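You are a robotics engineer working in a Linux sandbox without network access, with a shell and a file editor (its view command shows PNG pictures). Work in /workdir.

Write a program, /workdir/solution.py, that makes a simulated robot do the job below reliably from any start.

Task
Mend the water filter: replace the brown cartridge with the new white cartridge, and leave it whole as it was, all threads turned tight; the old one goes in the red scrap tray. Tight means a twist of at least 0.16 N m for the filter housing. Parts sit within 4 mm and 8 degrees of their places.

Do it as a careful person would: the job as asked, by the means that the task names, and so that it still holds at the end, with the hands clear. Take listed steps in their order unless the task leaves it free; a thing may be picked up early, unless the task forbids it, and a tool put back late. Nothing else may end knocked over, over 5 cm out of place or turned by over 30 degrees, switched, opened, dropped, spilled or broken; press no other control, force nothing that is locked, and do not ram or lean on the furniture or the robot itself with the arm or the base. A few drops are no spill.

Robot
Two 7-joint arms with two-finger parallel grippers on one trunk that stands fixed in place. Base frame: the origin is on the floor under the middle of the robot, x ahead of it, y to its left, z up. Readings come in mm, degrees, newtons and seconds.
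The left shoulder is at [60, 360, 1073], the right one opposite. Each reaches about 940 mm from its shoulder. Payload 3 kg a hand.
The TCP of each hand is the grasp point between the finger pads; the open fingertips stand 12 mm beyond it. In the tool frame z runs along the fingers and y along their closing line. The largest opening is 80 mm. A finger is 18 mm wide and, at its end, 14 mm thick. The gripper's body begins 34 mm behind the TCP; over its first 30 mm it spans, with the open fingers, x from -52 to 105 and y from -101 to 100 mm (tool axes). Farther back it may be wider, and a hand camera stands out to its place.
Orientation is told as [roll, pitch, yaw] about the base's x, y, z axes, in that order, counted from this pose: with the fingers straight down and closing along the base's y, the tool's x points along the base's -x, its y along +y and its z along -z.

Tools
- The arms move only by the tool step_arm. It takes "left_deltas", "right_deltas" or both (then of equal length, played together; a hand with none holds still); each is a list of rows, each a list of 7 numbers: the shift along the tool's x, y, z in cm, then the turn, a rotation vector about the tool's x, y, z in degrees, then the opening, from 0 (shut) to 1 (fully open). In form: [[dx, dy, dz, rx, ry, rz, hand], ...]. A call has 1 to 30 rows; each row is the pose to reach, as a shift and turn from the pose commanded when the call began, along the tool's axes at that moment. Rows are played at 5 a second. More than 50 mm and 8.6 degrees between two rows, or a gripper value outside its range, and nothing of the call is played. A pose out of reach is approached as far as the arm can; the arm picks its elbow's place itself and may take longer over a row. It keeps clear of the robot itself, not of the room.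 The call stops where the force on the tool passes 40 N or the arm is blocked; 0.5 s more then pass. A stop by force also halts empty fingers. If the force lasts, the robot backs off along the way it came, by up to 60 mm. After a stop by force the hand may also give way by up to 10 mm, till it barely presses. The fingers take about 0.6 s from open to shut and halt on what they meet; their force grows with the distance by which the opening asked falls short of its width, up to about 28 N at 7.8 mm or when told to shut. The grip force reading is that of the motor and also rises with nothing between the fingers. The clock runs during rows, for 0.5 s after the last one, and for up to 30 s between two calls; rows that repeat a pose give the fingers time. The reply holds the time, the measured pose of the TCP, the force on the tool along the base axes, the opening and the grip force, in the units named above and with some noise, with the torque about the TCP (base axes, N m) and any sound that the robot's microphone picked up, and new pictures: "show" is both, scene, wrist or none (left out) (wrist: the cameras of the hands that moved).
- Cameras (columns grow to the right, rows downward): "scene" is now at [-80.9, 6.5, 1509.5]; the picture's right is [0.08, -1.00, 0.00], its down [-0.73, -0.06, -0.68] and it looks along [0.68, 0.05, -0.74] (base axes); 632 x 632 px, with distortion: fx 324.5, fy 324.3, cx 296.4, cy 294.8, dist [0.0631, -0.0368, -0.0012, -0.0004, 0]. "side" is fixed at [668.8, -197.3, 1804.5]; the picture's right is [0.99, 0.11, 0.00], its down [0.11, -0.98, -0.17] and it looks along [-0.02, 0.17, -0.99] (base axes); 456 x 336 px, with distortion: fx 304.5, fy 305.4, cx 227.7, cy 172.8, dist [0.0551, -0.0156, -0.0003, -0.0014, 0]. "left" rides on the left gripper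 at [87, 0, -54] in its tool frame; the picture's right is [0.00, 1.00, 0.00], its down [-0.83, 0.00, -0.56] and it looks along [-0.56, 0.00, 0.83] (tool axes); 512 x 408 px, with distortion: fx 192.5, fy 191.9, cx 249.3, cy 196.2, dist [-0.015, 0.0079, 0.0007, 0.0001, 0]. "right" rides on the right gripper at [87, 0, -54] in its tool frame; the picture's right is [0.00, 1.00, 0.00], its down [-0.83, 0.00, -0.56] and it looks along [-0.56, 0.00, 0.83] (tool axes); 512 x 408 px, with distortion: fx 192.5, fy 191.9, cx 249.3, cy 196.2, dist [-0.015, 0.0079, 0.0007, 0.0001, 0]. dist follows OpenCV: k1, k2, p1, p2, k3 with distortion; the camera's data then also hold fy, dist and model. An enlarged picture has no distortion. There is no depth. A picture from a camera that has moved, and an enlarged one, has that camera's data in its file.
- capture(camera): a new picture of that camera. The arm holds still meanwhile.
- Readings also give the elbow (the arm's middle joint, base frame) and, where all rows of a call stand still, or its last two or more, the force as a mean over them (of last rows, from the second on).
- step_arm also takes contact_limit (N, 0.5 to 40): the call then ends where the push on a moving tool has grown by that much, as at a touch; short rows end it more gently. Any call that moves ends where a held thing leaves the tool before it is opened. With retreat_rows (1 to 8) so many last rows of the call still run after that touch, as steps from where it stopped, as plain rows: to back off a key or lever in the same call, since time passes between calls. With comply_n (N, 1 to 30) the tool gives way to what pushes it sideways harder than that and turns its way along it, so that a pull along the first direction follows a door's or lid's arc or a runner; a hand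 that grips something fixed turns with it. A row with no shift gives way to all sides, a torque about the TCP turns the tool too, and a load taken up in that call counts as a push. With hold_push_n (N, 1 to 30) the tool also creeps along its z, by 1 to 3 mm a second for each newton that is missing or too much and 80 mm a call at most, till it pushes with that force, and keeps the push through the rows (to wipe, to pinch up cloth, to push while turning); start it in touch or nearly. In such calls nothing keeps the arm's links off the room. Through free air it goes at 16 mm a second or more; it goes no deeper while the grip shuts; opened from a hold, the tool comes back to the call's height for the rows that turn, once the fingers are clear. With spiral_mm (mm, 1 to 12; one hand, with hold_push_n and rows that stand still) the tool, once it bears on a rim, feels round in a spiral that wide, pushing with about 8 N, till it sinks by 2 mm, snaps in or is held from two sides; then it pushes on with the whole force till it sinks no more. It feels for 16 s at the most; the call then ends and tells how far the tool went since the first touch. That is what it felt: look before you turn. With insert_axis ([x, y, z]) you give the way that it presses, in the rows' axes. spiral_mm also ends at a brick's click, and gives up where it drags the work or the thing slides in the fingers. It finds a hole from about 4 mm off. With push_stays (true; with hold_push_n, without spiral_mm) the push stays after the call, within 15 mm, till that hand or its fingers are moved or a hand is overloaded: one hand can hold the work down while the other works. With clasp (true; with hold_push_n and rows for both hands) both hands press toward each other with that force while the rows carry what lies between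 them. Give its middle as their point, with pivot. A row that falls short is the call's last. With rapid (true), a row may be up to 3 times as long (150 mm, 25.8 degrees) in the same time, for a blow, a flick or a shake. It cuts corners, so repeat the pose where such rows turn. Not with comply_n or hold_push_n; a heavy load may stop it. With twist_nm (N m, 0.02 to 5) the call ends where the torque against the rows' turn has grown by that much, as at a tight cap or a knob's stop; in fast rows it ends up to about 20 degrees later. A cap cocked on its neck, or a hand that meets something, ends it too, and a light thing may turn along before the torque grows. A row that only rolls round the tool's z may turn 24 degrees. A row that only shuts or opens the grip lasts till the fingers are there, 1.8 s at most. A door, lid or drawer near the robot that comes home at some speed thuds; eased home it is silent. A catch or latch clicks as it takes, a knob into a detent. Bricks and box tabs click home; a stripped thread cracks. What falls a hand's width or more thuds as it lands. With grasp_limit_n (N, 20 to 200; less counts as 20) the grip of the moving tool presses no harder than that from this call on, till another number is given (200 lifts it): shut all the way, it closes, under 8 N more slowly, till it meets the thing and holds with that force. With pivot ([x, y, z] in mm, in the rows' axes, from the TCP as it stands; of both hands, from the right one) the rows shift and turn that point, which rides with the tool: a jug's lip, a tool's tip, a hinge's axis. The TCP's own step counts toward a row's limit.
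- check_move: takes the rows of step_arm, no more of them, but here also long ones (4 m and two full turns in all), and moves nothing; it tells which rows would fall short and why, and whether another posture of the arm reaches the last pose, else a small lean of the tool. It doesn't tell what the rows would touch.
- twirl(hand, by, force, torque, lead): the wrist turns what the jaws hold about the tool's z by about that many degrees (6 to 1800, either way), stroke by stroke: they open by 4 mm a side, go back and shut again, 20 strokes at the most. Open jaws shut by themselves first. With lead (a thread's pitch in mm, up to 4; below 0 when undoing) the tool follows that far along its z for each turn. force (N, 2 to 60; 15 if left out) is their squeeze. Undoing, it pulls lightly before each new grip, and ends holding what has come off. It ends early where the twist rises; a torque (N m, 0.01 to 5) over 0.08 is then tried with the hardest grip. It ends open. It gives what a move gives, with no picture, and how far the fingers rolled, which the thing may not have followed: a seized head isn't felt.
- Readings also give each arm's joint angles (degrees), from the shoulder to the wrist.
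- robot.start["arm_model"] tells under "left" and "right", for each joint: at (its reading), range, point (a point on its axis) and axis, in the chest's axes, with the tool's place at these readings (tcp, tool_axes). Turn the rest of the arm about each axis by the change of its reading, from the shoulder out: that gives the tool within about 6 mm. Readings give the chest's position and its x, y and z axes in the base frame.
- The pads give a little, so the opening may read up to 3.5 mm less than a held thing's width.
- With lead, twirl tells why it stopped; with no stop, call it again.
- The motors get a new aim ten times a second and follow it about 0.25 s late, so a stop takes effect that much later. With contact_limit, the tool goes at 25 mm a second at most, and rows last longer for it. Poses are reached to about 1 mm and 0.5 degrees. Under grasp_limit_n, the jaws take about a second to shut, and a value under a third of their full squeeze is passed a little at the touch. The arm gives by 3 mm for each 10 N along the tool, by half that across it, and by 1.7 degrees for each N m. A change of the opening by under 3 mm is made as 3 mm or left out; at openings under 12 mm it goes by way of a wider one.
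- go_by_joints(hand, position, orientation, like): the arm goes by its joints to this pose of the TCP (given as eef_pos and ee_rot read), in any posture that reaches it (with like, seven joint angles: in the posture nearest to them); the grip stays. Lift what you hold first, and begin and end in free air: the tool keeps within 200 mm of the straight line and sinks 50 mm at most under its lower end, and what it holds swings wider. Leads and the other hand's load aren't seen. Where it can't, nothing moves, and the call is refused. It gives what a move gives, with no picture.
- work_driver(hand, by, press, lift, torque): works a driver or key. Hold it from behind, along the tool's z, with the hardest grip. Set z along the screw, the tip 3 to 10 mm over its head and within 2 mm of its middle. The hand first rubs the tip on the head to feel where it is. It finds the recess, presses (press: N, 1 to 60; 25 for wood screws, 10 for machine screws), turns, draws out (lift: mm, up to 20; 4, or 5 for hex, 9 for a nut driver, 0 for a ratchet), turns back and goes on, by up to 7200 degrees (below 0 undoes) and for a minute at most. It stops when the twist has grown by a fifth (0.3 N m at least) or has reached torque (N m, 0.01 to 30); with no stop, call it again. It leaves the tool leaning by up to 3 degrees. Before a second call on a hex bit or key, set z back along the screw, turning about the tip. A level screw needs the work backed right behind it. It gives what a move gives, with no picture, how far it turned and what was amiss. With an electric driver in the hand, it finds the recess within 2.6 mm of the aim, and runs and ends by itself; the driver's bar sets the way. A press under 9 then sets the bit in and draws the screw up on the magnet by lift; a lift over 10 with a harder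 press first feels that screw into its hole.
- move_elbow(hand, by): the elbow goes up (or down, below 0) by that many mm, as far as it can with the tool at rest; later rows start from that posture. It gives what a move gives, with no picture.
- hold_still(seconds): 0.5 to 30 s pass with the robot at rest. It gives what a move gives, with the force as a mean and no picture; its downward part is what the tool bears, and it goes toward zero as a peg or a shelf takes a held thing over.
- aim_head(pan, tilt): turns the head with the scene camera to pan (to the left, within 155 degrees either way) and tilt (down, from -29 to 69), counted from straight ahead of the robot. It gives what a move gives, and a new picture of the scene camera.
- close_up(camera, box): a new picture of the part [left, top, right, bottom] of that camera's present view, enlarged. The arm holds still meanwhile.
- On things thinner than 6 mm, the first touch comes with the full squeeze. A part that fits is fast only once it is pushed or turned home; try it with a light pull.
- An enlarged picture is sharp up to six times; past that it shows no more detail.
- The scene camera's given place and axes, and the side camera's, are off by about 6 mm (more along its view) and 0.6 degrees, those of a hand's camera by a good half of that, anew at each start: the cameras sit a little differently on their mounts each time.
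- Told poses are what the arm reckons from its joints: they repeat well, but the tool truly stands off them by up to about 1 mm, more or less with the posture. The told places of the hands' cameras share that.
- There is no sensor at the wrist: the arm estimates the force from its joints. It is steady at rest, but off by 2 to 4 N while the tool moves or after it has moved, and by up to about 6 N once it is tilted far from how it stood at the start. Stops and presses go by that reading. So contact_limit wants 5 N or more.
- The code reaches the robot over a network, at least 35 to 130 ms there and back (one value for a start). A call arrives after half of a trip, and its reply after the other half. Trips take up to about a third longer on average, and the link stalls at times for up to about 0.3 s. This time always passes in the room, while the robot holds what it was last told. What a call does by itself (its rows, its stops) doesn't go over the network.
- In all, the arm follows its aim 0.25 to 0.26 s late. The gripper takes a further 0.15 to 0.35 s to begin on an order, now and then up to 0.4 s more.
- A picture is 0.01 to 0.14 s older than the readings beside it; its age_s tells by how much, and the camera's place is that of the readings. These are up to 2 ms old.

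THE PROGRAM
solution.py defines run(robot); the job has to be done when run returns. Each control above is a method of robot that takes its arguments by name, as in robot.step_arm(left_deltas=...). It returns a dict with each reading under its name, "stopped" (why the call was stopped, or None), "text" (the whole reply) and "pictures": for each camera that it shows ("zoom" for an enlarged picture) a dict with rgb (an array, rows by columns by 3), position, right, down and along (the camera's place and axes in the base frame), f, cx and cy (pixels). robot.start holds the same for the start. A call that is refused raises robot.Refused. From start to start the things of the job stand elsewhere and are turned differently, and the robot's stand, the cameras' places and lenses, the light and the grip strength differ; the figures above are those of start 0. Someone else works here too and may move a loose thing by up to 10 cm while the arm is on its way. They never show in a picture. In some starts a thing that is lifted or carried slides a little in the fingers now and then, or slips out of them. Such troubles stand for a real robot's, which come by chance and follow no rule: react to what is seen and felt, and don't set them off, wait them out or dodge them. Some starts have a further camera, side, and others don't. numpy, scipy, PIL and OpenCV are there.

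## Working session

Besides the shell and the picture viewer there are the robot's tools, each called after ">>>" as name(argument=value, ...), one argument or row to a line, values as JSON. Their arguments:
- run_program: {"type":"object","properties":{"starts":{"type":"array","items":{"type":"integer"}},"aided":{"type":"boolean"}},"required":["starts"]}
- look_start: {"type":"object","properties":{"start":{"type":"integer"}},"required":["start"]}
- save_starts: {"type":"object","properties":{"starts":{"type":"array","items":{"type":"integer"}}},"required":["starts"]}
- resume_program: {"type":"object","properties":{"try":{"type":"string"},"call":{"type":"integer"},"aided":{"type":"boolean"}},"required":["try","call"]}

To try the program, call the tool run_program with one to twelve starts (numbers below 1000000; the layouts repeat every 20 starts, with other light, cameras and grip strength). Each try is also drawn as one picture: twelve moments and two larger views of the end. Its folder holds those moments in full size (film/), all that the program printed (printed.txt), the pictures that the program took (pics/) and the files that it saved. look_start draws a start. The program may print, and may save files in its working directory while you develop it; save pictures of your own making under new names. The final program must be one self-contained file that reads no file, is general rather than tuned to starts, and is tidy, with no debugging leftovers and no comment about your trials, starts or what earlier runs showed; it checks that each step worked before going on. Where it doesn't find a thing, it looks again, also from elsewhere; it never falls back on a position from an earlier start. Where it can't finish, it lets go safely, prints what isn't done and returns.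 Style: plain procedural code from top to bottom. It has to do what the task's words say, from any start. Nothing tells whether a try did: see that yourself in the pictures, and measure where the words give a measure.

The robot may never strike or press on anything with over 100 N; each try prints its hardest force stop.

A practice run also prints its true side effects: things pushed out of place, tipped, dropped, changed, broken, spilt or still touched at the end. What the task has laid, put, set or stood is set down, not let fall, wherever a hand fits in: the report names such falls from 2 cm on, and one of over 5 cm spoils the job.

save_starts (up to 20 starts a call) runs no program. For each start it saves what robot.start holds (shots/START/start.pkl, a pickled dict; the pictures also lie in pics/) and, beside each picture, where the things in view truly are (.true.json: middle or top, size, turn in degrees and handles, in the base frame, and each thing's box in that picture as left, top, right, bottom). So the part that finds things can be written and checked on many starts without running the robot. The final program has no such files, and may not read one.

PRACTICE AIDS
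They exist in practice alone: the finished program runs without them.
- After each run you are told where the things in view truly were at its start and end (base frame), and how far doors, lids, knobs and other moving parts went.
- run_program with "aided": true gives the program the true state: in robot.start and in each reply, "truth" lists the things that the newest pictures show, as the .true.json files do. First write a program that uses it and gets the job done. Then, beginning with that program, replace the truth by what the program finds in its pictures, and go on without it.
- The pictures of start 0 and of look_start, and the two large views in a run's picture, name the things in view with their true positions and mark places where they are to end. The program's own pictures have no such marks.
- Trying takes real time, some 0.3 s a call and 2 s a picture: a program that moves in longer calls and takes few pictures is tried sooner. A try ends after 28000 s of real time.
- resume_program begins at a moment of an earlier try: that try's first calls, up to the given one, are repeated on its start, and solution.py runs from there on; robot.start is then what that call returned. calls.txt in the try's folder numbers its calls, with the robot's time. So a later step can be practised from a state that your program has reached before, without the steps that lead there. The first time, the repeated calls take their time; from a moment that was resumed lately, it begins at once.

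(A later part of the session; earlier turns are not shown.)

```bash
cd /workdir && cat p1_vision.py
```

```text
"""Mends the water filter.

The left hand unscrews the housing, stands it on the table and moves the stopper to the new cartridge. The right hand
stands the old cartridge in the red tray. The left hand seats the new one, puts the housing back and screws it tight.
Lengths are in mm and angles in degrees. The dict rig holds the robot and all that is known of the scene.
"""
import cv2
import numpy as np
from scipy.optimize import least_squares
from scipy.spatial.transform import Rotation

UP = np.array([0.0, 0.0, 1.0])
TABLE = 750.0
TRAY_FLOOR = TABLE + 4.0
SEAT = TABLE + 31.0

# The parts are round. Heights count along the axis from the part's top, in mm.
# rims:  (radius, height, flat end that it borders: 1 top / -1 bottom / 0 none, 1 if it borders the side)
# paint: (radius, height, flat end that it lies on, 1 if it lies on the side, 1 has the part's colour / -1 has not)
# rests: (lean in degrees, height of the top) for each way in which it can rest on a flat top
# width, depth: the grip's opening, and how far under the top it grips
HOUSING = {
    'length': 141.0, 'radius': 31.0, 'width': 56.0, 'depth': 24.0, 'colour': 'blue', 'rests': [(0, 141), (91, 28.6)],
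    'rims': [(28.6, 0, 1, 1), (17.7, 0, 1, 0), (28.5, -30.7, 0, 1), (31, -141, -1, 1)],
    'paint': [(23, 0, 1, 0, 1), (28.5, -10, 0, 1, 1), (28.5, -26, 0, 1, 1), (31, -136, 0, 1, 1), (36, 0, 1, 0, -1)]}
CARTRIDGE = {
    'length': 115.0, 'radius': 20.5, 'width': 41.5, 'depth': 28.0, 'colour': 'blue', 'rests': [(0, 115), (90, 20.5)],
    'rims': [(20.5, 0, 1, 1), (7, 0, 1, 0), (20.5, -7.5, 0, 1), (20.5, -115, -1, 1), (7, -115, -1, 0)],
    'paint': [(14, 0, 1, 0, 1), (20.5, -3.5, 0, 1, 1), (20.5, -22, 0, 1, -1), (20.5, -90, 0, 1, -1),
              (20.5, -111.5, 0, 1, 1), (14, -115, -1, 0, 1), (28, 0, 1, 0, -1)]}
PLUGGED = {
    'length': 115.0, 'radius': 20.5, 'width': 41.5, 'depth': 12.0, 'colour': 'blue', 'rests': [(0, 115), (90, 20.5)],
    'rims': [(20.5, 0, 1, 1), (15.4, 4, 1, 1), (7.8, 18.7, 1, 1), (20.5, -7.5, 0, 1), (20.5, -115, -1, 1)],
    'paint': [(18.3, 0, 0, 1, 1), (20.5, -3.5, 0, 1, 1), (20.5, -22, 0, 1, -1), (20.5, -90, 0, 1, -1),
              (20.5, -111.5, 0, 1, 1), (8.5, 11, 0, 1, -1), (28, 0, 1, 0, -1)]}
STOPPER = {
    'length': 30.5, 'radius': 15.4, 'width': 17.0, 'depth': 1.5,
    'rims': [(7.8, 0, 1, 1), (15.4, -14.5, 0, 1), (15.4, -18.5, -1, 1)], 'paint': []}
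COLLAR = {
    'length': 0.0, 'radius': 28.5, 'colour': 'dark',
    'rims': [(28.5, -0.3, 0, 1), (27.9, 5.5, 0, 1), (26.8, 13.5, 0, 1), (22.7, 12, 0, 1)],
    'paint': [(28.2, 2.6, 0, 1, 1), (32, 0, 0, 1, -1), (27.3, 9.5, 0, 1, -1)]}
# Outlines from the filter's seat, x toward the tap.
BASE_OUTLINE = [(-57, -55, -3), (105, -55, -3), (105, 55, -3), (-57, 55, -3), (-57, -55, -3)]
TAP_OUTLINE = [(85, 0, 8), (85, 0, 40), (85, 0, 70), (94, 0, 89), (115, 0, 96), (136, 0, 89), (145, 0, 70)]
# The red tray's rim from the middle of its floor.
TRAY_OUTLINE = [(-80, -55, 31), (80, -55, 31), (80, 55, 31), (-80, 55, 31), (-80, -55, 31)]


# ---- Seeing ----

def unit(v):
    return v / np.maximum(np.linalg.norm(v, axis=-1, keepdims=True), 1e-9)


def turned(degrees):
    return Rotation.from_rotvec(degrees, degrees=True).as_matrix()


def lean(up):
    """By how much an axis is off the vertical."""
    return np.degrees(np.arccos(np.clip(up[2], -1, 1)))


def make_view(picture, mount=(0, 0, 0, 0, 0, 0)):
    """A picture as a pinhole view, with the camera's place put right by its mount error."""
    rgb = np.ascontiguousarray(picture['rgb'])
    f, centre = float(picture['f']), np.array([picture['cx'], picture['cy']], float)
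    if picture.get('dist') is not None:
        plain = np.array([[f, 0, centre[0]], [0, f, centre[1]], [0, 0, 1]])
        lens = plain.copy()
        lens[1, 1] = picture.get('fy', f)
        rgb = cv2.undistort(rgb, lens, np.array(picture['dist'], float), None, plain)
    axes = Rotation.from_matrix(np.column_stack([picture[k] for k in ('right', 'down', 'along')])).as_matrix()
    mount = np.array(mount, float)
    view = {'rgb': rgb, 'f': f, 'centre': centre,
            'eye': np.array(picture['position'], float) + axes @ mount[:3], 'axes': axes @ turned(mount[3:])}

    logs = np.log(cv2.GaussianBlur(rgb.astype(np.float32), (0, 0), 1.1) + 10)
    gx, gy = (cv2.Sobel(logs, cv2.CV_32F, i, 1 - i) / 8 for i in (1, 0))
    energy = (gx * gx + gy * gy).sum(2)
    view['logs'] = logs
    view['grain'] = max(float(np.sqrt(np.percentile(energy, 35))), 0.003)
    view['edges'] = (np.dstack([(gx * gx - gy * gy).sum(2), 2 * (gx * gy).sum(2)])
                     / (energy + (0.015 + 2 * view['grain']) ** 2)[..., None])
    bright = logs[..., 1] >= np.percentile(logs[..., 1], 70)
    view['tint'] = logs - logs[..., 1:2] - np.median((logs - logs[..., 1:2])[bright], axis=0)
    view['blue'] = np.clip((view['tint'][..., 2] - 0.08) / 0.14, 0, 1)
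    view['dark'] = np.clip(np.percentile(logs[..., 1], 85) - logs[..., 1] - 0.8, 0, 1)
    return view


def pixels(view, points):
    d = (points - view['eye']) @ view['axes']
    return view['centre'] + view['f'] * d[..., :2] / np.maximum(d[..., 2:], 1.0)


def on_level(view, uv, height):
    """Where the rays through these pixels meet a level plane."""
    rays = np.concatenate([(uv - view['centre']) / view['f'], np.ones_like(uv[..., :1])], -1) @ view['axes'].T
    return view['eye'] + rays * (height - view['eye'][2]) / np.minimum(rays[..., 2:], -1e-3)


def lookup(image, uv):
    """The image's values at these pixels; zero outside it."""
    flat = uv.reshape(-1, 2).astype(np.float32)
    padded = np.concatenate([flat, np.zeros((-len(flat) % 1024, 2), np.float32)]).reshape(-1, 1024, 2)
    values = cv2.remap(image, padded, None, cv2.INTER_LINEAR)
    return values.reshape((-1,) + image.shape[2:])[:len(flat)].reshape(uv.shape[:-1] + image.shape[2:])


def circles(view, rows, tops, ups, count):
    """For N poses, points round each row's circle: place, pixel, outward direction in the picture, and if seen."""
    rows = np.array(rows, float)
    radius, height, end, side = (rows[None, :, None, i] for i in range(4))
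    to_eye = view['eye'] - tops
    over = (to_eye * ups).sum(1)
    toward = to_eye - ups * over[:, None]
    away = np.linalg.norm(toward, axis=1)
    toward = unit(toward + 1e-6)
    across = np.cross(ups, toward)
    angle = np.linspace(0, 2 * np.pi, count, endpoint=False)
    cos, sin = np.cos(angle)[None, :, None], np.sin(angle)[None, :, None]
    radial = (cos * toward[:, None] + sin * across[:, None])[:, None]
    tangent = (cos * across[:, None] - sin * toward[:, None])[:, None]
    points = tops[:, None, None] + height[..., None] * ups[:, None, None] + radius[..., None] * radial
    uv = pixels(view, points)
    normal = unit(pixels(view, points + 0.5 * tangent) - uv)[..., ::-1] * (1, -1)
    side_seen = (side > 0) & (away[:, None, None] * np.cos(angle) > radius + 0.05 * away[:, None, None])
    end_seen = end * (over[:, None, None] - height) > 0.1 * away[:, None, None]
    return points, uv, normal, side_seen | end_seen


def edge_match(edges, uv, normal):
    """1 where a clear edge runs across this direction, -1 where one runs along it, 0 where there is none."""
    field, nx, ny = lookup(edges, uv), normal[..., 0], normal[..., 1]
    return field[..., 0] * (nx ** 2 - ny ** 2) + field[..., 1] * 2 * nx * ny


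def pose_scores(view, part, tops, ups, slack):
    """How well the part matches the picture at each pose (0 to about 1), when it may be off by slack mm."""
    reach = np.median(np.linalg.norm(tops - view['eye'], axis=1))
    blur = max(0.5 * slack * view['f'] / reach, 0.7)
    edges = cv2.GaussianBlur(view['edges'], (0, 0), blur) * max(1.0, blur / 2.0)
    scores = []
    for i in range(0, len(tops), 3000):
        chunk = tops[i:i + 3000], ups[i:i + 3000]
        _, uv, normal, seen = circles(view, part['rims'], *chunk, 24)
        score = (edge_match(edges, uv, normal) * seen).sum((1, 2)) / np.maximum(seen.sum((1, 2)), 1)
        if part['paint']:
            _, uv, _, seen = circles(view, part['paint'], *chunk, 12)
            colour = lookup(view[part['colour']], uv)
            wanted = np.array(part['paint'])[None, :, None, 4] > 0
            hit, miss = ((colour * w).sum((1, 2)) / np.maximum(w.sum((1, 2)), 1)
                         for w in (seen & wanted, seen & ~wanted))
            score = np.maximum(score, 0) * (0.25 + 0.75 * np.clip(hit - 0.7 * miss, 0, 1))
        scores.append(score)
    return np.concatenate(scores)


def fit_pose(view, part, top, up, freedom):
    """Moves a nearly right pose onto the rims in the picture.

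    Each row of freedom is a shift (mm) and a turn about the top (degrees) by which the pose may well be off.
    Gives the top, the axis and the share of the rims that lies on edges.
    """
    def moved(x):
        change = x @ freedom
        return top + change[:3], turned(change[3:])

    x, share = np.zeros(len(freedom)), 0.0
    for width in (6.0, 4.0, 2.5):
        origin, turn = moved(x)
        points, uv, normal, seen = circles(view, part['rims'], origin[None], (turn @ up)[None], 72)
        points, uv, normal = points[seen], uv[seen], normal[seen]
        steps = np.arange(-8, 8.1, 0.5)
        profile = lookup(view['logs'], uv[:, None] + steps[None, :, None] * normal[:, None])
        slope = 2 * np.linalg.norm(np.gradient(profile, axis=1), axis=2)
        peak = np.zeros(slope.shape, bool)
        peak[:, 2:-2] = (slope[:, 2:-2] >= slope[:, 1:-3]) & (slope[:, 2:-2] > slope[:, 3:-1])
        best = (peak * np.sqrt(slope) * np.exp(-(steps / width) ** 2)).argmax(1)
        index = np.arange(len(best))
        good = peak[index, best] & (slope[index, best] > 0.006 + 2.2 * view['grain']) & (profile.min((1, 2)) > 0)
        if good.sum() < 12:
            return top, up, 0.0
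        around = np.clip(best[:, None] + np.arange(-2, 3), 0, len(steps) - 1)
        weight = slope[index[:, None], around] ** 4 + 1e-12
        offset = (weight * steps[around]).sum(1) / weight.sum(1)
        found, normal, model = (uv + offset[:, None] * normal)[good], normal[good], (points[good] - origin) @ turn

        def misfit(x):
            origin, turn = moved(x)
            return np.append(((pixels(view, origin + model @ turn.T) - found) * normal).sum(1), 0.7 * x)

        result = least_squares(misfit, x, loss='cauchy', f_scale=0.3 * width, max_nfev=25)
        x = result.x
        share = float((np.abs(result.fun[:-len(x)]) < 1.3).sum() / len(good))
    origin, turn = moved(x)
    return origin, turn @ up, share


def grid(*ranges):
    return np.stack(np.meshgrid(*ranges, indexing='ij'), -1).reshape(-1, len(ranges))


def span(half, step):
    n = int(np.ceil(half / step))
    return np.arange(-n, n + 1) * step


def fit_standing(view, part, guess, reach, rise=0.0):
    """An upright part within reach (sideways) and rise (up or down) of a guess: top, axis and the fit's share."""
    top = np.array(guess, float)
    for half, height, step in ((reach, rise, 2.0), (2.0, min(rise, 2.0), 0.7)):
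        tops = top + grid(span(half, step), span(half, step), span(height, step))
        top = tops[pose_scores(view, part, tops, np.tile(UP, (len(tops), 1)), step).argmax()]
    return fit_pose(view, part, top, UP, np.diag([3, 3, rise, 0, 0, 0])[:3])


def fit_free(view, part, top, up):
    """A part that may lean or lie, near a guess: its top, its axis and the fit's share."""
    scatter = np.random.default_rng(0).normal(size=(2, 3000, 3))
    for spread in (5, 4, 3, 2, 1.4, 1):
        tops = top + spread * scatter[0]
        ups = unit(tops - (top - part['length'] * up + spread * scatter[1]))
        best = np.argsort(-pose_scores(view, part, tops, ups, spread))[:10]
        top, up = tops[best].mean(0), unit(ups[best].mean(0))
    return fit_pose(view, part, top, up, 3 * np.eye(6))


def plainest(fits):
    """Of fits with ever more freedom, the first that is about as good as the best."""
    return next(fit for fit in fits if fit[2] > max(other[2] for other in fits) - 0.1)


def fit_mount(pictures, part, guess):
    """A hand camera's mount error, from its pictures of one upright part: the error, the part's top, the misfit."""
    told = [make_view(picture) for picture in pictures]
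    x = np.concatenate([np.zeros(6), guess])
    for reach, rise in ((14, 10), (2, 2)):
        seen = []
        for picture in pictures:
            view = make_view(picture, x[:6])
            top, _, share = fit_standing(view, part, x[6:], reach, rise)
            seen.append((top - view['eye']) @ view['axes'] if share > 0.35 else None)
        if sum(q is not None for q in seen) < 3:
            return np.zeros(6), guess, np.inf

        def misfit(x):
            errors = []
            for view, q in zip(told, seen):
                if q is not None:
                    e = ((x[6:] - view['eye']) @ view['axes'] - x[:3]) @ turned(x[3:6]) - q
                    errors.append(e - 0.6 * unit(q) * (e @ unit(q)))
            return np.concatenate(errors + [0.2 * x[:3] / 4, 0.2 * x[3:6] / 0.4, [0.2 * (x[8] - guess[2]) / 0.5]])

        result = least_squares(misfit, x, loss='soft_l1', f_scale=0.4)
        x = result.x
    return x[:6], x[6:], float(np.abs(result.fun[:-7]).max())


def search_standing(view, part, centre, half):
    """The best match for an upright part within a level rectangle round a guess of its top: the top and its score."""
    tops = centre + grid(span(half[0], 5), span(half[1], 5), [0])
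    scores = pose_scores(view, part, tops, np.tile(UP, (len(tops), 1)), 5)
    return tops[scores.argmax()], scores.max()


def search_anyhow(view, part, spots):
    """The best match for a part that stands or lies with its middle over one of these spots: top, axis and score."""
    coloured = cv2.dilate(view[part['colour']], np.ones((5, 5)))
    tops, ups = [], []
    for tilt, height in part['rests']:
        for yaw in range(0, 360, 12 if tilt else 360):
            up = turned([0, 0, yaw]) @ turned([0, tilt, 0]) @ UP
            top = spots + 0.5 * part['length'] * up * (1, 1, 0) + height * UP
            tops.append(top[lookup(coloured, pixels(view, top)) > 0.5] if tilt else top)
            ups.append(np.tile(up, (len(tops[-1]), 1)))
    tops, ups = np.vstack(tops), np.vstack(ups)
    scores = pose_scores(view, part, tops, ups, 5)
    return tops[scores.argmax()], ups[scores.argmax()], scores.max()


def match_outline(view, lines, origin, tries, slack):
    """The best of these level shifts and turns (x, y, yaw) for a thing with straight edges: its origin and x axis."""
    starts, steps = np.vstack([line[:-1] for line in lines]), np.vstack([np.diff(line, axis=0) for line in lines])
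    outline = starts + np.linspace(0.1, 0.9, 12)[:, None, None] * steps
    edges = cv2.GaussianBlur(view['edges'], (0, 0), slack * view['f'] / np.linalg.norm(origin - view['eye']))
    origins, turns = origin + tries * (1, 1, 0), turned(tries * (0, 0, 1))
    uv, ahead = (pixels(view, origins[:, None, None] + np.einsum('nij,abj->nabi', turns, points))
                 for points in (outline, outline + unit(steps)))
    best = edge_match(edges, uv, unit(ahead - uv)[..., ::-1] * (1, -1)).mean((1, 2)).argmax()
    return origins[best], turns[best][:, 0]


def find_base(view, seat, half=0, yaws=range(0, 360, 2)):
    """The filter's base within half of a guess of its seat: the seat and the direction in which the tap stands."""
    return match_outline(view, [BASE_OUTLINE, TAP_OUTLINE], seat, grid(span(half, 4), span(half, 4), yaws), 3)


def find_red_tray(view):
    """The middle of the red tray's floor, or None."""
    red = ((view['tint'].sum(2) > 0.42) & (view['tint'][..., 0] > 0.35) & (view['logs'][..., 0] > 3.2)).astype(np.uint8)
    _, labels, stats, _ = cv2.connectedComponentsWithStats(cv2.morphologyEx(red, cv2.MORPH_OPEN, np.ones((3, 3))))
    for label in 1 + np.argsort(-stats[1:, cv2.CC_STAT_AREA])[:4]:
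        uv = np.argwhere(labels == label)[:, ::-1].astype(float)
        box = cv2.boxPoints(cv2.minAreaRect(on_level(view, uv, TABLE + 19)[:, :2].astype(np.float32)))
        short, long = sorted((box[1] - box[0], box[2] - box[1]), key=np.linalg.norm)
        if 90 < np.linalg.norm(short) < 160 and 140 < np.linalg.norm(long) < 210:
            tries = grid(span(9, 1), span(9, 1), np.degrees(np.arctan2(long[1], long[0])) + span(4, 1))
            return match_outline(view, [TRAY_OUTLINE], np.append(box.mean(0), TRAY_FLOOR), tries, 1.5)[0]
    return None


def bare_table(view, near):
    """Points of the table top, how far each lies from the nearest thing or edge, and from the table's sides."""
    xs, ys = np.arange(250, 1000, 4.0), np.arange(-640, 760, 4.0)
    points = grid(xs, ys, [TABLE]).reshape(len(xs), len(ys), 3)
    logs = lookup(view['logs'], pixels(view, points))
    slope = np.hypot(*(np.linalg.norm(g, axis=2) for g in np.gradient(logs, axis=(0, 1))))
    tint = lookup(view['tint'], pixels(view, points))
    plain = (slope < 0.03 + 2 * view['grain']) & (logs.min(2) > 1) & (np.abs(tint).max(2) < 0.35)
    room = 4 * cv2.distanceTransform(np.pad(plain, 1).astype(np.uint8), cv2.DIST_L2, 5)[1:-1, 1:-1]
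    _, labels = cv2.connectedComponents((room > 14).astype(np.uint8))
    close = np.linalg.norm(points[..., :2] - near[:2], axis=2) < 200
    top = labels == 1 + np.bincount(labels[close], minlength=2)[1:].argmax()
    y = points[top][:, 1]
    return points[top], room[top], np.minimum(y - y.min(initial=ys[-1]), y.max(initial=ys[0]) - y) + 14


def fit_held(view, part, top, up, place, closing):
    """A part between the pads, which may have slid down or swung about their line: top, axis and the fit's share."""
    fits = []
    for may_swing in (0, 1):
        near_top, near_up = top, up
        for slides, swing, step in ((np.arange(-10, 41, 2), 30, 2.0), (span(2, 0.7), 2, 0.7)):
            tries = grid(slides, span(1.4, 0.7), span(may_swing * swing, step))
            swings = turned(tries[:, 2:] * closing)
            tops = place + swings @ (near_top - place) - tries[:, :1] * UP + tries[:, 1:2] * closing
            scores = pose_scores(view, part, tops, swings @ near_up, step)
            best = (scores - 0.002 * np.linalg.norm(tries, axis=1)).argmax()
            near_top, near_up = tops[best], swings[best] @ near_up
        freedom = [[*UP, 0, 0, 0], [*closing, 0, 0, 0], [*np.cross(np.radians(closing), near_top - place), *closing]]
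        fits.append(fit_pose(view, part, near_top, near_up, np.array(freedom)))
    if max(fit[2] for fit in fits) < 0.6:
        fits.append(fit_pose(view, part, *plainest(fits)[:2], 0.7 * np.eye(6)))
    return plainest(fits)
```

```bash
cd /workdir && for s in 0 10; do echo "######## $s"; awk '/INJECTED/{f=1} f' runs/043_start$s/log.txt | grep -v "stand \|free " | cut -c1-200 | head -50; done
```

```text
######## 0
[181] >> Could not put the housing back: INJECTED topple.
[181]   elbow 303.9 362.0 [ 13.  36.   0. 106.  -7.  13.  10.]
[181] == put the housing back 251.3 wall 318
[182]     at [758.7, 193.7, 919.7] [0.3, -24.8, -10.2] [ 12.  31.   1. 107.  -7.  17.   9.] elbow [288.0, 309.0, 1301.0]
[183]     at [758.4, 193.2, 920.2] [-0.1, -0.1, -10.1] [10. 39.  4. 84. -3. 57.  5.] elbow [318.0, 306.9, 1267.0]
[184]     at [810.9, 183.6, 1029.4] [-0.2, 0.1, -0.1] [12. 48.  2. 51. -2. 80. 14.] elbow [343.9, 296.0, 1220.9]
[185]   anyhow HOUSING [690.5 168.  780.6] [-0.5 -0.9 -0. ] 0.35
[186]     at [679.4, 148.1, 900.8] [0.3, 0.3, -120.1] [ -2.  32.  23. 103. -16.  48. -91.] elbow [292.0, 334.1, 1301.9]
[187]     at [677.6, 147.0, 846.2] [-0.2, 0.0, -119.8] [ -0.  37.  21. 103. -18.  44. -89.] elbow [311.9, 331.0, 1277.8]
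[188]     at [678.1, 146.5, 847.2] [-0.1, 34.8, -120.2] [ 23.  36.   3. 102. -50.  50. -59.] elbow [291.7, 255.8, 1278.1]
[189]   measure False HOUSING [690.5 168.  780.6] lean 91 err [ 6.8 73.1]
[190]     at [678.1, 146.1, 919.9] [-0.1, 34.7, -120.2] [ 22.  29.   4. 103. -46.  56. -64.] elbow [266.2, 267.9, 1310.2]
[191]     at [678.1, 146.3, 920.6] [0.2, 0.2, -120.4] [  3.  29.  18. 103. -12.  50. -94.] elbow [280.1, 323.1, 1310.9]
[192]     at [811.1, 184.1, 1029.6] [-0.2, -0.2, -89.8] [  7.  49.  11.  51.  -8.  81. -74.] elbow [347.1, 307.0, 1219.0]
[193]   anyhow HOUSING [656.4 187.7 780.6] [-0.9  0.4 -0. ] 0.55
[194]     at [721.0, 160.9, 857.4] [0.4, 0.1, -23.9] [16. 40.  1. 93. -1. 47. -6.] elbow [313.9, 284.8, 1263.9]
[195]   measure True HOUSING [656.9 188.1 789.6] lean 86 err [ 0.5 -0.1]
[198]     at [719.7, 156.0, 832.5] [-0.1, 0.0, -27.1] [16. 42.  2. 93. -2. 45. -9.] elbow [322.1, 284.0, 1252.8]
[199]     at [719.2, 155.5, 787.3] [-0.1, 0.0, -27.1] [16. 47.  2. 92. -2. 41. -9.] elbow [336.0, 280.0, 1229.0]
[200]   grip housing 283.1 54.8 [719.1, 155.5, 787.0] [0.4, -1.2, 1.0]
[201]     at [718.6, 155.9, 846.7] [-0.1, 0.1, -27.3] [15. 40.  2. 94. -2. 46. -9.] elbow [316.9, 286.0, 1260.1]
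[202]     at [560.0, 311.6, 1149.7] [-0.1, 0.1, 0.0] [ 10. -10.  -4. 119.  -1.  72.   6.] elbow [83.8, 362.1, 1398.9]
[203]   spot [570. 152. 750.]
[204]     at [570.2, 152.3, 978.0] [0.0, -0.2, 50.3] [ 16.   7.   7. 124.  -1.  49.  73.] elbow [173.0, 319.0, 1377.0]
[205]     at [570.6, 153.0, 805.3] [0.1, -0.2, 49.7] [ 17.  27.   5. 126.  -5.  27.  75.] elbow [265.1, 290.0, 1317.9]
[206]   stop 294.6 stopped in row 9 (left hand): the force on the tool changed by as much as was as
[206]   let go housing 294.6 foot [614.9 206.6 781. ] [-2.4, -0.1, 3.6] 
[208]     at [570.9, 153.5, 900.5] [-0.3, 0.0, 49.8] [ 16.  15.   6. 127.  -2.  38.  73.] elbow [211.1, 307.1, 1357.8]
[209]     at [570.1, 152.4, 900.5] [0.1, 0.1, -60.0] [  2.  16.  20. 127.  -8.  39. -32.] elbow [219.0, 324.9, 1355.8]
[210]     at [508.7, 81.1, 900.6] [0.0, 0.0, -130.3] [ -1.  14.  32. 131. -12.  38. -90.] elbow [204.0, 318.0, 1363.1]
[211]     at [508.0, 80.4, 853.2] [0.0, 0.0, -130.1] [  2.  20.  29. 131. -18.  32. -85.] elbow [235.9, 315.1, 1344.1]
[212]     at [509.0, 80.4, 853.5] [-0.3, 34.8, -129.8] [ 26.  21.  14. 127. -58.  49. -45.] elbow [221.0, 259.9, 1339.1]
[213]   measure True HOUSING [524.4 100.  774.5] lean 98 err [0.2 0.5]
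[216]     at [519.5, 92.9, 819.0] [0.1, 34.9, -130.1] [ 25.  26.  12. 126. -63.  46. -42.] elbow [242.0, 255.0, 1322.8]
[217]   stop 314.6 stopped in row 9 (left hand): the force on the tool changed by as much as was as
[219]     at [519.8, 93.8, 818.5] [-0.3, 34.8, -130.4] [ 25.  26.  12. 126. -63.  46. -42.] elbow [243.0, 255.1, 1323.1]
[219] >> Could not put the housing back: the left hand met something.
[219]   elbow 362.1 362.0 [ 25.  26.  12. 126. -63.  46. -42.]
[219] == put the housing back 316.6 wall 378
[220]     at [520.0, 93.4, 900.1] [-0.3, 34.8, -130.4] [ 23.  15.  15. 129. -54.  50. -52.] elbow [196.9, 277.9, 1357.9]
[221]     at [519.9, 92.8, 900.9] [0.1, 0.0, -130.4] [  6.  13.  24. 131.  -9.  37. -94.] elbow [201.0, 310.9, 1363.1]
[222]     at [508.4, 81.7, 900.7] [0.1, 0.1, -129.9] [  7.  13.  24. 132.  -9.  37. -92.] elbow [196.9, 307.8, 1365.0]
[223]     at [508.6, 81.0, 842.6] [-0.3, -0.2, -130.0] [  9.  21.  21. 131. -14.  30. -88.] elbow [235.9, 301.0, 1342.1]
[224]     at [509.2, 81.7, 842.5] [-0.2, 35.0, -129.9] [ 34.  22.   5. 128. -56.  46. -45.] elbow [216.0, 244.2, 1336.0]
[225]   measure True HOUSING [524.   99.9 775.2] lean 98 err [-0.   0.3]
[228]     at [519.2, 93.2, 820.9] [0.1, 35.1, -130.2] [ 34.  25.   3. 127. -59.  44. -44.] elbow [230.0, 241.0, 1325.0]
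[229]   stop 331.9 stopped in row 9 (left hand): the force on the tool changed by as much as was as
[231]     at [518.5, 92.9, 820.1] [-0.5, 35.1, -130.5] [ 34.  25.   4. 127. -59.  44. -44.] elbow [229.8, 240.1, 1324.0]
[231] >> Could not put the housing back: the left hand met something.
[231]   elbow 310.9 362.0 [ 34.  25.   4. 127. -59.  44. -44.]
######## 10
[169] >> Could not put the housing back: INJECTED topple.
[169]   elbow 408.9 368.9 [ -20.   44.   34.   92.    0.   59. -112.]
[169] == put the housing back 236.2 wall 305
[170]     at [707.3, 210.7, 920.6] [0.4, -24.9, -120.1] [ -21.   40.   35.   91.    2.   63. -112.] elbow [315.9, 407.0, 1269.8]
[171]     at [707.4, 210.1, 921.0] [0.0, 0.1, -120.1] [-10.  32.  26. 100. -17.  52. -97.] elbow [293.9, 363.1, 1300.8]
[172]     at [680.4, 166.3, 1030.0] [-0.1, 0.2, -0.1] [ 8. 20. 11. 98. -4. 63. 20.] elbow [240.0, 319.1, 1342.2]
[173]   anyhow HOUSING [756.2 306.4 780.6] [ 0.5  0.9 -0. ] 0.59
[174]     at [721.2, 244.7, 857.1] [-0.1, -0.1, -120.2] [-11.  39.  24.  98. -20.  47. -98.] elbow [320.0, 376.1, 1270.0]
[175]   measure True HOUSING [757.8 303.5 775.6] lean 92 err [-0.6  0.1]
[178]     at [723.6, 242.4, 826.7] [-0.3, -0.2, -119.2] [-10.  43.  22.  97. -21.  45. -97.] elbow [332.0, 375.1, 1253.1]
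[180]     at [723.5, 242.0, 780.9] [0.2, 0.1, -119.2] [ -8.  48.  20.  96. -23.  41. -95.] elbow [346.9, 372.9, 1229.0]
[181]   grip housing 257.2 54.5 [723.3, 241.9, 780.7] [1.1, 1.8, -0.4]
[182]     at [723.2, 242.3, 840.4] [-0.2, -0.2, -119.2] [-10.  41.  23.  97. -21.  46. -97.] elbow [326.9, 375.0, 1260.0]
[183]     at [560.0, 274.8, 1150.0] [0.1, -0.1, -0.1] [ -9. -10.  18. 118.   3.  72.   7.] elbow [85.0, 339.0, 1398.0]
[184]   spot [386. 132. 750.]
[185]     at [385.2, 133.0, 900.1] [-0.1, 0.1, 50.1] [ -3.  -9.  40. 156.  12.  31.  77.] elbow [76.1, 307.9, 1394.9]
[186]     at [386.0, 131.8, 804.7] [0.0, -0.1, 49.5] [ -3.  14.  32. 154. -29.  16. 105.] elbow [206.9, 325.0, 1363.0]
[187]   stop 268.5 stopped in row 7 (left hand): the force on the tool changed by as much as was as
[187]   let go housing 268.5 foot [431.6 186.1 791.4] [0.4, 2.2, -0.6] 
[189]     at [386.0, 131.8, 900.4] [0.0, 0.0, 50.0] [ -3.  -9.  40. 156.  11.  31.  77.] elbow [77.0, 306.9, 1395.2]
[190]     at [386.5, 132.3, 900.4] [0.0, 0.2, -60.2] [  9.  -8.  27. 156.   6.  31. -30.] elbow [85.1, 318.0, 1396.0]
[191]     at [324.8, 59.4, 900.4] [0.2, 0.2, -130.2] [ 23.  -7.  27. 156.   6.  30. -86.] elbow [76.2, 312.9, 1395.9]
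[192]     at [325.1, 59.9, 851.9] [-0.2, -0.2, -129.9] [ 21.   2.  27. 156.  -2.  22. -80.] elbow [127.9, 294.1, 1384.9]
[193]     at [325.3, 59.7, 852.0] [0.5, 35.1, -129.7] [ 33.   9.  26. 146. -50.  52. -30.] elbow [144.9, 263.1, 1373.0]
[194]   measure True HOUSING [350.5  68.6 774. ] lean 93 err [0.1 0.1]
[195]     at [325.6, 59.1, 900.4] [0.3, 35.0, -129.7] [ 33.   1.  27. 147. -42.  54. -38.] elbow [105.2, 286.9, 1388.0]
[196]     at [325.3, 59.5, 900.7] [-0.2, 0.0, -129.8] [ 33.  -7.  16. 156.   4.  31. -84.] elbow [83.2, 318.1, 1395.9]
[197]     at [335.7, 49.9, 900.3] [-0.2, 0.0, -129.3] [ 32.  -4.  16. 153.   2.  31. -83.] elbow [93.9, 310.9, 1393.9]
[198]   stop 288.6 stopped in row 2 (left hand): the force on the tool changed by as much as was as
[200]     at [335.3, 49.9, 899.8] [-0.9, 0.2, -129.3] [ 32.  -4.  16. 153.   2.  32. -82.] elbow [95.1, 310.0, 1393.9]
[200] >> Could not put the housing back: the left hand met something.
[200]   elbow 407.0 368.9 [ 32.  -4.  16. 153.   2.  32. -82.]
[200] == put the housing back 290.6 wall 357
[201]     at [341.7, 78.4, 1030.3] [-0.2, 0.1, 0.1] [ 17. -26.  27. 149.  14.  56.  34.] elbow [-21.0, 346.1, 1389.0]
[202]   anyhow HOUSING [348.7  70.9 780.6] [-0.7 -0.7 -0. ] 0.32
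[203]     at [331.2, 53.4, 900.4] [-0.4, 0.1, -132.1] [ 34.  -5.  15. 154.   2.  31. -85.] elbow [91.0, 313.9, 1394.9]
[204]     at [332.7, 52.0, 846.1] [0.4, 0.1, -131.8] [ 34.   5.  14. 154.  -4.  21. -81.] elbow [136.9, 285.1, 1380.9]
[205]     at [333.3, 52.8, 847.5] [-0.1, 35.0, -132.4] [ 47.  10.  11. 145. -50.  49. -33.] elbow [140.0, 250.0, 1370.0]
[206]   measure True HOUSING [349.6  69.  774.2] lean 93 err [-0.7  0.4]
[208]     at [344.1, 62.8, 817.8] [0.4, 35.0, -129.0] [ 46.  15.   9. 143. -53.  47. -28.] elbow [162.1, 235.1, 1357.1]
[209]   stop 309.6 stopped in row 6 (left hand): the force on the tool changed by as much as was as
[211]     at [345.3, 63.7, 816.2] [-1.6, 34.8, -129.6] [ 46.  16.   9. 142. -51.  48. -30.] elbow [164.8, 232.9, 1354.9]
[211] >> Could not put the housing back: the left hand met something.
[211]   elbow 346.1 368.9 [ 46.  16.   9. 142. -51.  48. -30.]
[211] == put the housing back 311.4 wall 379
[212]     at [346.3, 62.9, 902.0] [-1.4, 34.7, -129.4] [ 45.   2.  12. 144. -42.  55. -41.] elbow [113.2, 283.0, 1386.0]
[213]     at [346.1, 62.6, 902.1] [0.4, 0.2, -129.5] [ 42.  -5.   4. 154.   0.  31. -84.] elbow [97.0, 318.9, 1395.0]
[214]     at [333.4, 49.4, 900.7] [0.0, 0.0, -129.5] [ 44.  -4.   5. 154.   1.  31. -82.] elbow [95.9, 315.1, 1394.0]
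[215]     at [334.2, 50.1, 840.3] [0.0, -0.1, -129.5] [ 43.   6.   5. 154.  -1.  20. -80.] elbow [139.0, 275.9, 1379.0]
[216]     at [334.4, 50.5, 841.1] [-0.3, 34.8, -129.4] [ 58.  12.   0. 143. -46.  48. -33.] elbow [135.9, 237.9, 1366.0]
```

```bash
cd /workdir && for s in 15 16 11; do echo "######## $s"; awk '/INJECTED|slipped/{f=1} f' runs/043_start$s/log.txt | grep -v "stand \|free \|    at " | cut -c1-220 | head -34; done; ls runs/043_start0/pics | tail -12
```

```text
######## 15
[179] >> Could not put the housing back: INJECTED topple.
[179]   elbow 344.9 357.0 [  2.  32.   5. 114.  -2.   9.  -2.]
[179] == put the housing back 252.5 wall 308
[183]   anyhow HOUSING [675.9 308.3 780.6] [ 0.1  1.  -0. ] 0.22
[185]   anyhow HOUSING [629.6 312.8 780.6] [-1.   0.2 -0. ] 0.48
[187]   measure True HOUSING [633.6 313.6 780.1] lean 96 err [-0.4 -1. ]
[192]   grip housing 273.6 54.5 [702.1, 300.9, 789.2] [0.3, -0.2, 0.5]
[195]   spot [470. 204. 750.]
[198]   stop 284.6 stopped in row 7 (left hand): the force on the tool changed by as much as was as
[198]   let go housing 284.6 foot [515.  257.8 793.5] [0.1, -1.1, -1.5] 
[205]   measure True HOUSING [434.2 142.8 774.9] lean 97 err [ 0.3 -0.6]
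[211]   measure True HOUSING [434.4 143.  775. ] lean 97 err [ 0.5 -0.4]
[213]   stop 312.3 stopped in row 9 (left hand): the force on the tool changed by as much as was as
[215] >> Could not put the housing back: the left hand met something.
[215]   elbow 361.1 357.0 [ 44.  15.  -5. 144. -62.  39. -36.]
[215] == put the housing back 314.5 wall 366
[221]   measure True HOUSING [434.4 142.9 775.1] lean 97 err [ 0.4 -0.5]
[225]   stop 329.6 stopped in row 8 (left hand): the force on the tool passed its limit at 40 N (th
[227] >> Could not put the housing back: the left hand met something.
[227]   elbow 324.0 357.0 [ 60.  15. -21. 145. -58.  36. -39.]
[227] == put the housing back 331.5 wall 377
[233]   measure True HOUSING [434.3 143.  775.2] lean 97 err [ 0.4 -0.4]
[235]   stop 345.1 stopped in row 9 (left hand): the force on the tool changed by as much as was as
[237] >> Could not put the housing back: the left hand met something.
[237]   elbow 327.1 357.0 [ 62.  15. -23. 145. -58.  35. -38.]
[237] == put the housing back 347.5 wall 388
[243]   measure True HOUSING [434.2 142.9 775.2] lean 97 err [ 0.3 -0.5]
[247]   stop 362.7 stopped in row 8 (left hand): the force on the tool changed by as much as was as
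[249] >> Could not put the housing back: the left hand met something.
[249]   elbow 327.0 357.0 [ 67.  16. -28. 145. -57.  34. -39.]
[249] == put the housing back 365.1 wall 400
[255]   measure True HOUSING [434.3 142.7 775.2] lean 97 err [ 0.4 -0.7]
[257]   stop 378.4 stopped in row 9 (left hand): the force on the tool changed by as much as was as
[259] >> Could not put the housing back: the left hand met something.
######## 16
[177] >> Could not put the housing back: INJECTED topple.
[177]   elbow 340.9 360.0 [  1.  32.  10. 114.  -1.   9. -11.]
[177] == put the housing back 245.7 wall 305
[181]   anyhow HOUSING [629.1 217.9 780.6] [-0.8  0.6 -0. ] 0.41
[184]   measure True HOUSING [622.8 210.5 774.6] lean 93 err [ 0.4 -0.1]
[188]   measure True HOUSING [623.3 210.6 774.8] lean 93 err [ 0.8 -0.1]
[193]   grip housing 267.2 55.0 [682.9, 173.2, 780.1] [-2.0, 1.3, 0.6]
[196]   spot [526. 176. 750.]
[199]   stop 280.3 stopped in row 9 (left hand): the force on the tool changed by as much as was as
[199]   let go housing 280.3 foot [571.1 229.7 787.4] [-3.1, 0.6, 1.2] 
[206]   measure False HOUSING [480.9 121.6 780.1] lean 93 err [-48.   43.7]
[209]   anyhow HOUSING [528.7  79.2 780.6] [-0.7 -0.7 -0. ] 0.39
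[212]   stop 310.6 stopped in row 5 (left hand): the force on the tool changed by as much as was as
[214] >> Could not put the housing back: the left hand met something.
[214]   elbow 357.0 360.0 [ 27.  20.   6. 129.  -5.  31. -95.]
[214] == put the housing back 313.3 wall 366
[217]   anyhow HOUSING [528.7  79.2 780.6] [-0.7 -0.7 -0. ] 0.33
[220]   stop 328.1 stopped in row 5 (left hand): the force on the tool changed by as much as was as
[222] >> Could not put the housing back: the left hand met something.
[222]   elbow 339.0 360.0 [ 28.  20.   5. 129.  -4.  32. -96.]
[222] == put the housing back 330.4 wall 379
[225]   anyhow HOUSING [528.7  79.2 780.6] [-0.7 -0.7 -0. ] 0.32
[228]   stop 345.5 stopped in row 5 (left hand): the force on the tool changed by as much as was as
[230] >> Could not put the housing back: the left hand met something.
[230]   elbow 340.1 360.0 [ 28.  20.   6. 129.  -4.  31. -96.]
[230] == put the housing back 347.8 wall 392
[233]   anyhow HOUSING [618.  184.  780.6] [ 0.7  0.7 -0. ] 0.32
[236]   stop 360.2 stopped in row 1 (left hand): the force on the tool passed its limit at 53 N (th
[238] >> Could not put the housing back: the left hand met something.
[238]   elbow 340.0 360.0 [  21.   16.    3.  124.   -3.   41. -106.]
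[238] == put the housing back 362.4 wall 404
[240]   anyhow HOUSING [528.7  79.2 780.6] [-0.7 -0.7 -0. ] 0.33
[243]   stop 376.0 stopped in row 5 (left hand): the force on the tool changed by as much as was as
[245] >> Could not put the housing back: the left hand met something.
######## 11
[151] >> Could not set the new cartridge on the filter: the new cartridge slipped out.
[151]   elbow 307.1 359.0 [14. 29. -0. 99.  0. 52. 13.]
[151] == set the new cartridge on the filter 212.6 wall 267
[154]   anyhow PLUGGED [759.6 376.5 772.5] [0.5 0.9 0. ] 0.42
[156]   stop 220.8 stopped in row 3 (left hand): the force on the tool passed its limit at 40 N (th
[158] >> Could not set the new cartridge on the filter: the left hand met something.
[158]   elbow 380.0 359.0 [ -10.   32.   15.   98.  -10.   52. -112.]
[158] == set the new cartridge on the filter 222.7 wall 275
[161]   anyhow PLUGGED [759.6 376.5 772.5] [0.5 0.9 0. ] 0.43
[163]   stop 233.6 stopped in row 3 (left hand): the force on the tool passed its limit at 40 N (th
[165] >> Could not set the new cartridge on the filter: the left hand met something.
[165]   elbow 385.1 360.0 [ -12.   32.   17.   98.  -11.   52. -111.]
[165] == set the new cartridge on the filter 235.4 wall 285
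[168]   anyhow PLUGGED [759.6 376.5 772.5] [0.5 0.9 0. ] 0.42
[170]   stop 246.2 stopped in row 2 (left hand): the force on the tool passed its limit at 40 N (th
[172] >> Could not set the new cartridge on the filter: the left hand met something.
[172]   elbow 389.0 358.8 [ -14.   32.   19.   98.  -13.   52. -110.]
[172] == set the new cartridge on the filter 248.0 wall 295
[175]   anyhow PLUGGED [759.6 376.5 772.5] [0.5 0.9 0. ] 0.42
[177]   stop 258.8 stopped in row 3 (left hand): the force on the tool passed its limit at 40 N (th
[179] >> Could not set the new cartridge on the filter: the left hand met something.
[179]   elbow 393.0 358.8 [ -15.   33.   20.   98.  -14.   52. -109.]
[179] == set the new cartridge on the filter 260.6 wall 305
[182]   anyhow PLUGGED [759.6 376.5 772.5] [0.5 0.9 0. ] 0.41
[184]   stop 271.5 stopped in row 3 (left hand): the force on the tool passed its limit at 40 N (th
[186] >> Could not set the new cartridge on the filter: the left hand met something.
[186]   elbow 395.0 360.1 [ -16.   33.   22.   97.  -14.   52. -108.]
[186] == take the hands clear 273.3 wall 315
[189]   elbow 393.1 359.1 [-12. -11.  17. 119.   3.  72.   4.]
[189] >> Not done: set the new cartridge on the filter; put the housing back; screw the housing tight.
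236_zoom.json
236_zoom.png
247_zoom.json
247_zoom.png
260_zoom.json
260_zoom.png
273_zoom.json
273_zoom.png
285_zoom.json
285_zoom.png
298_zoom.json
298_zoom.png
```

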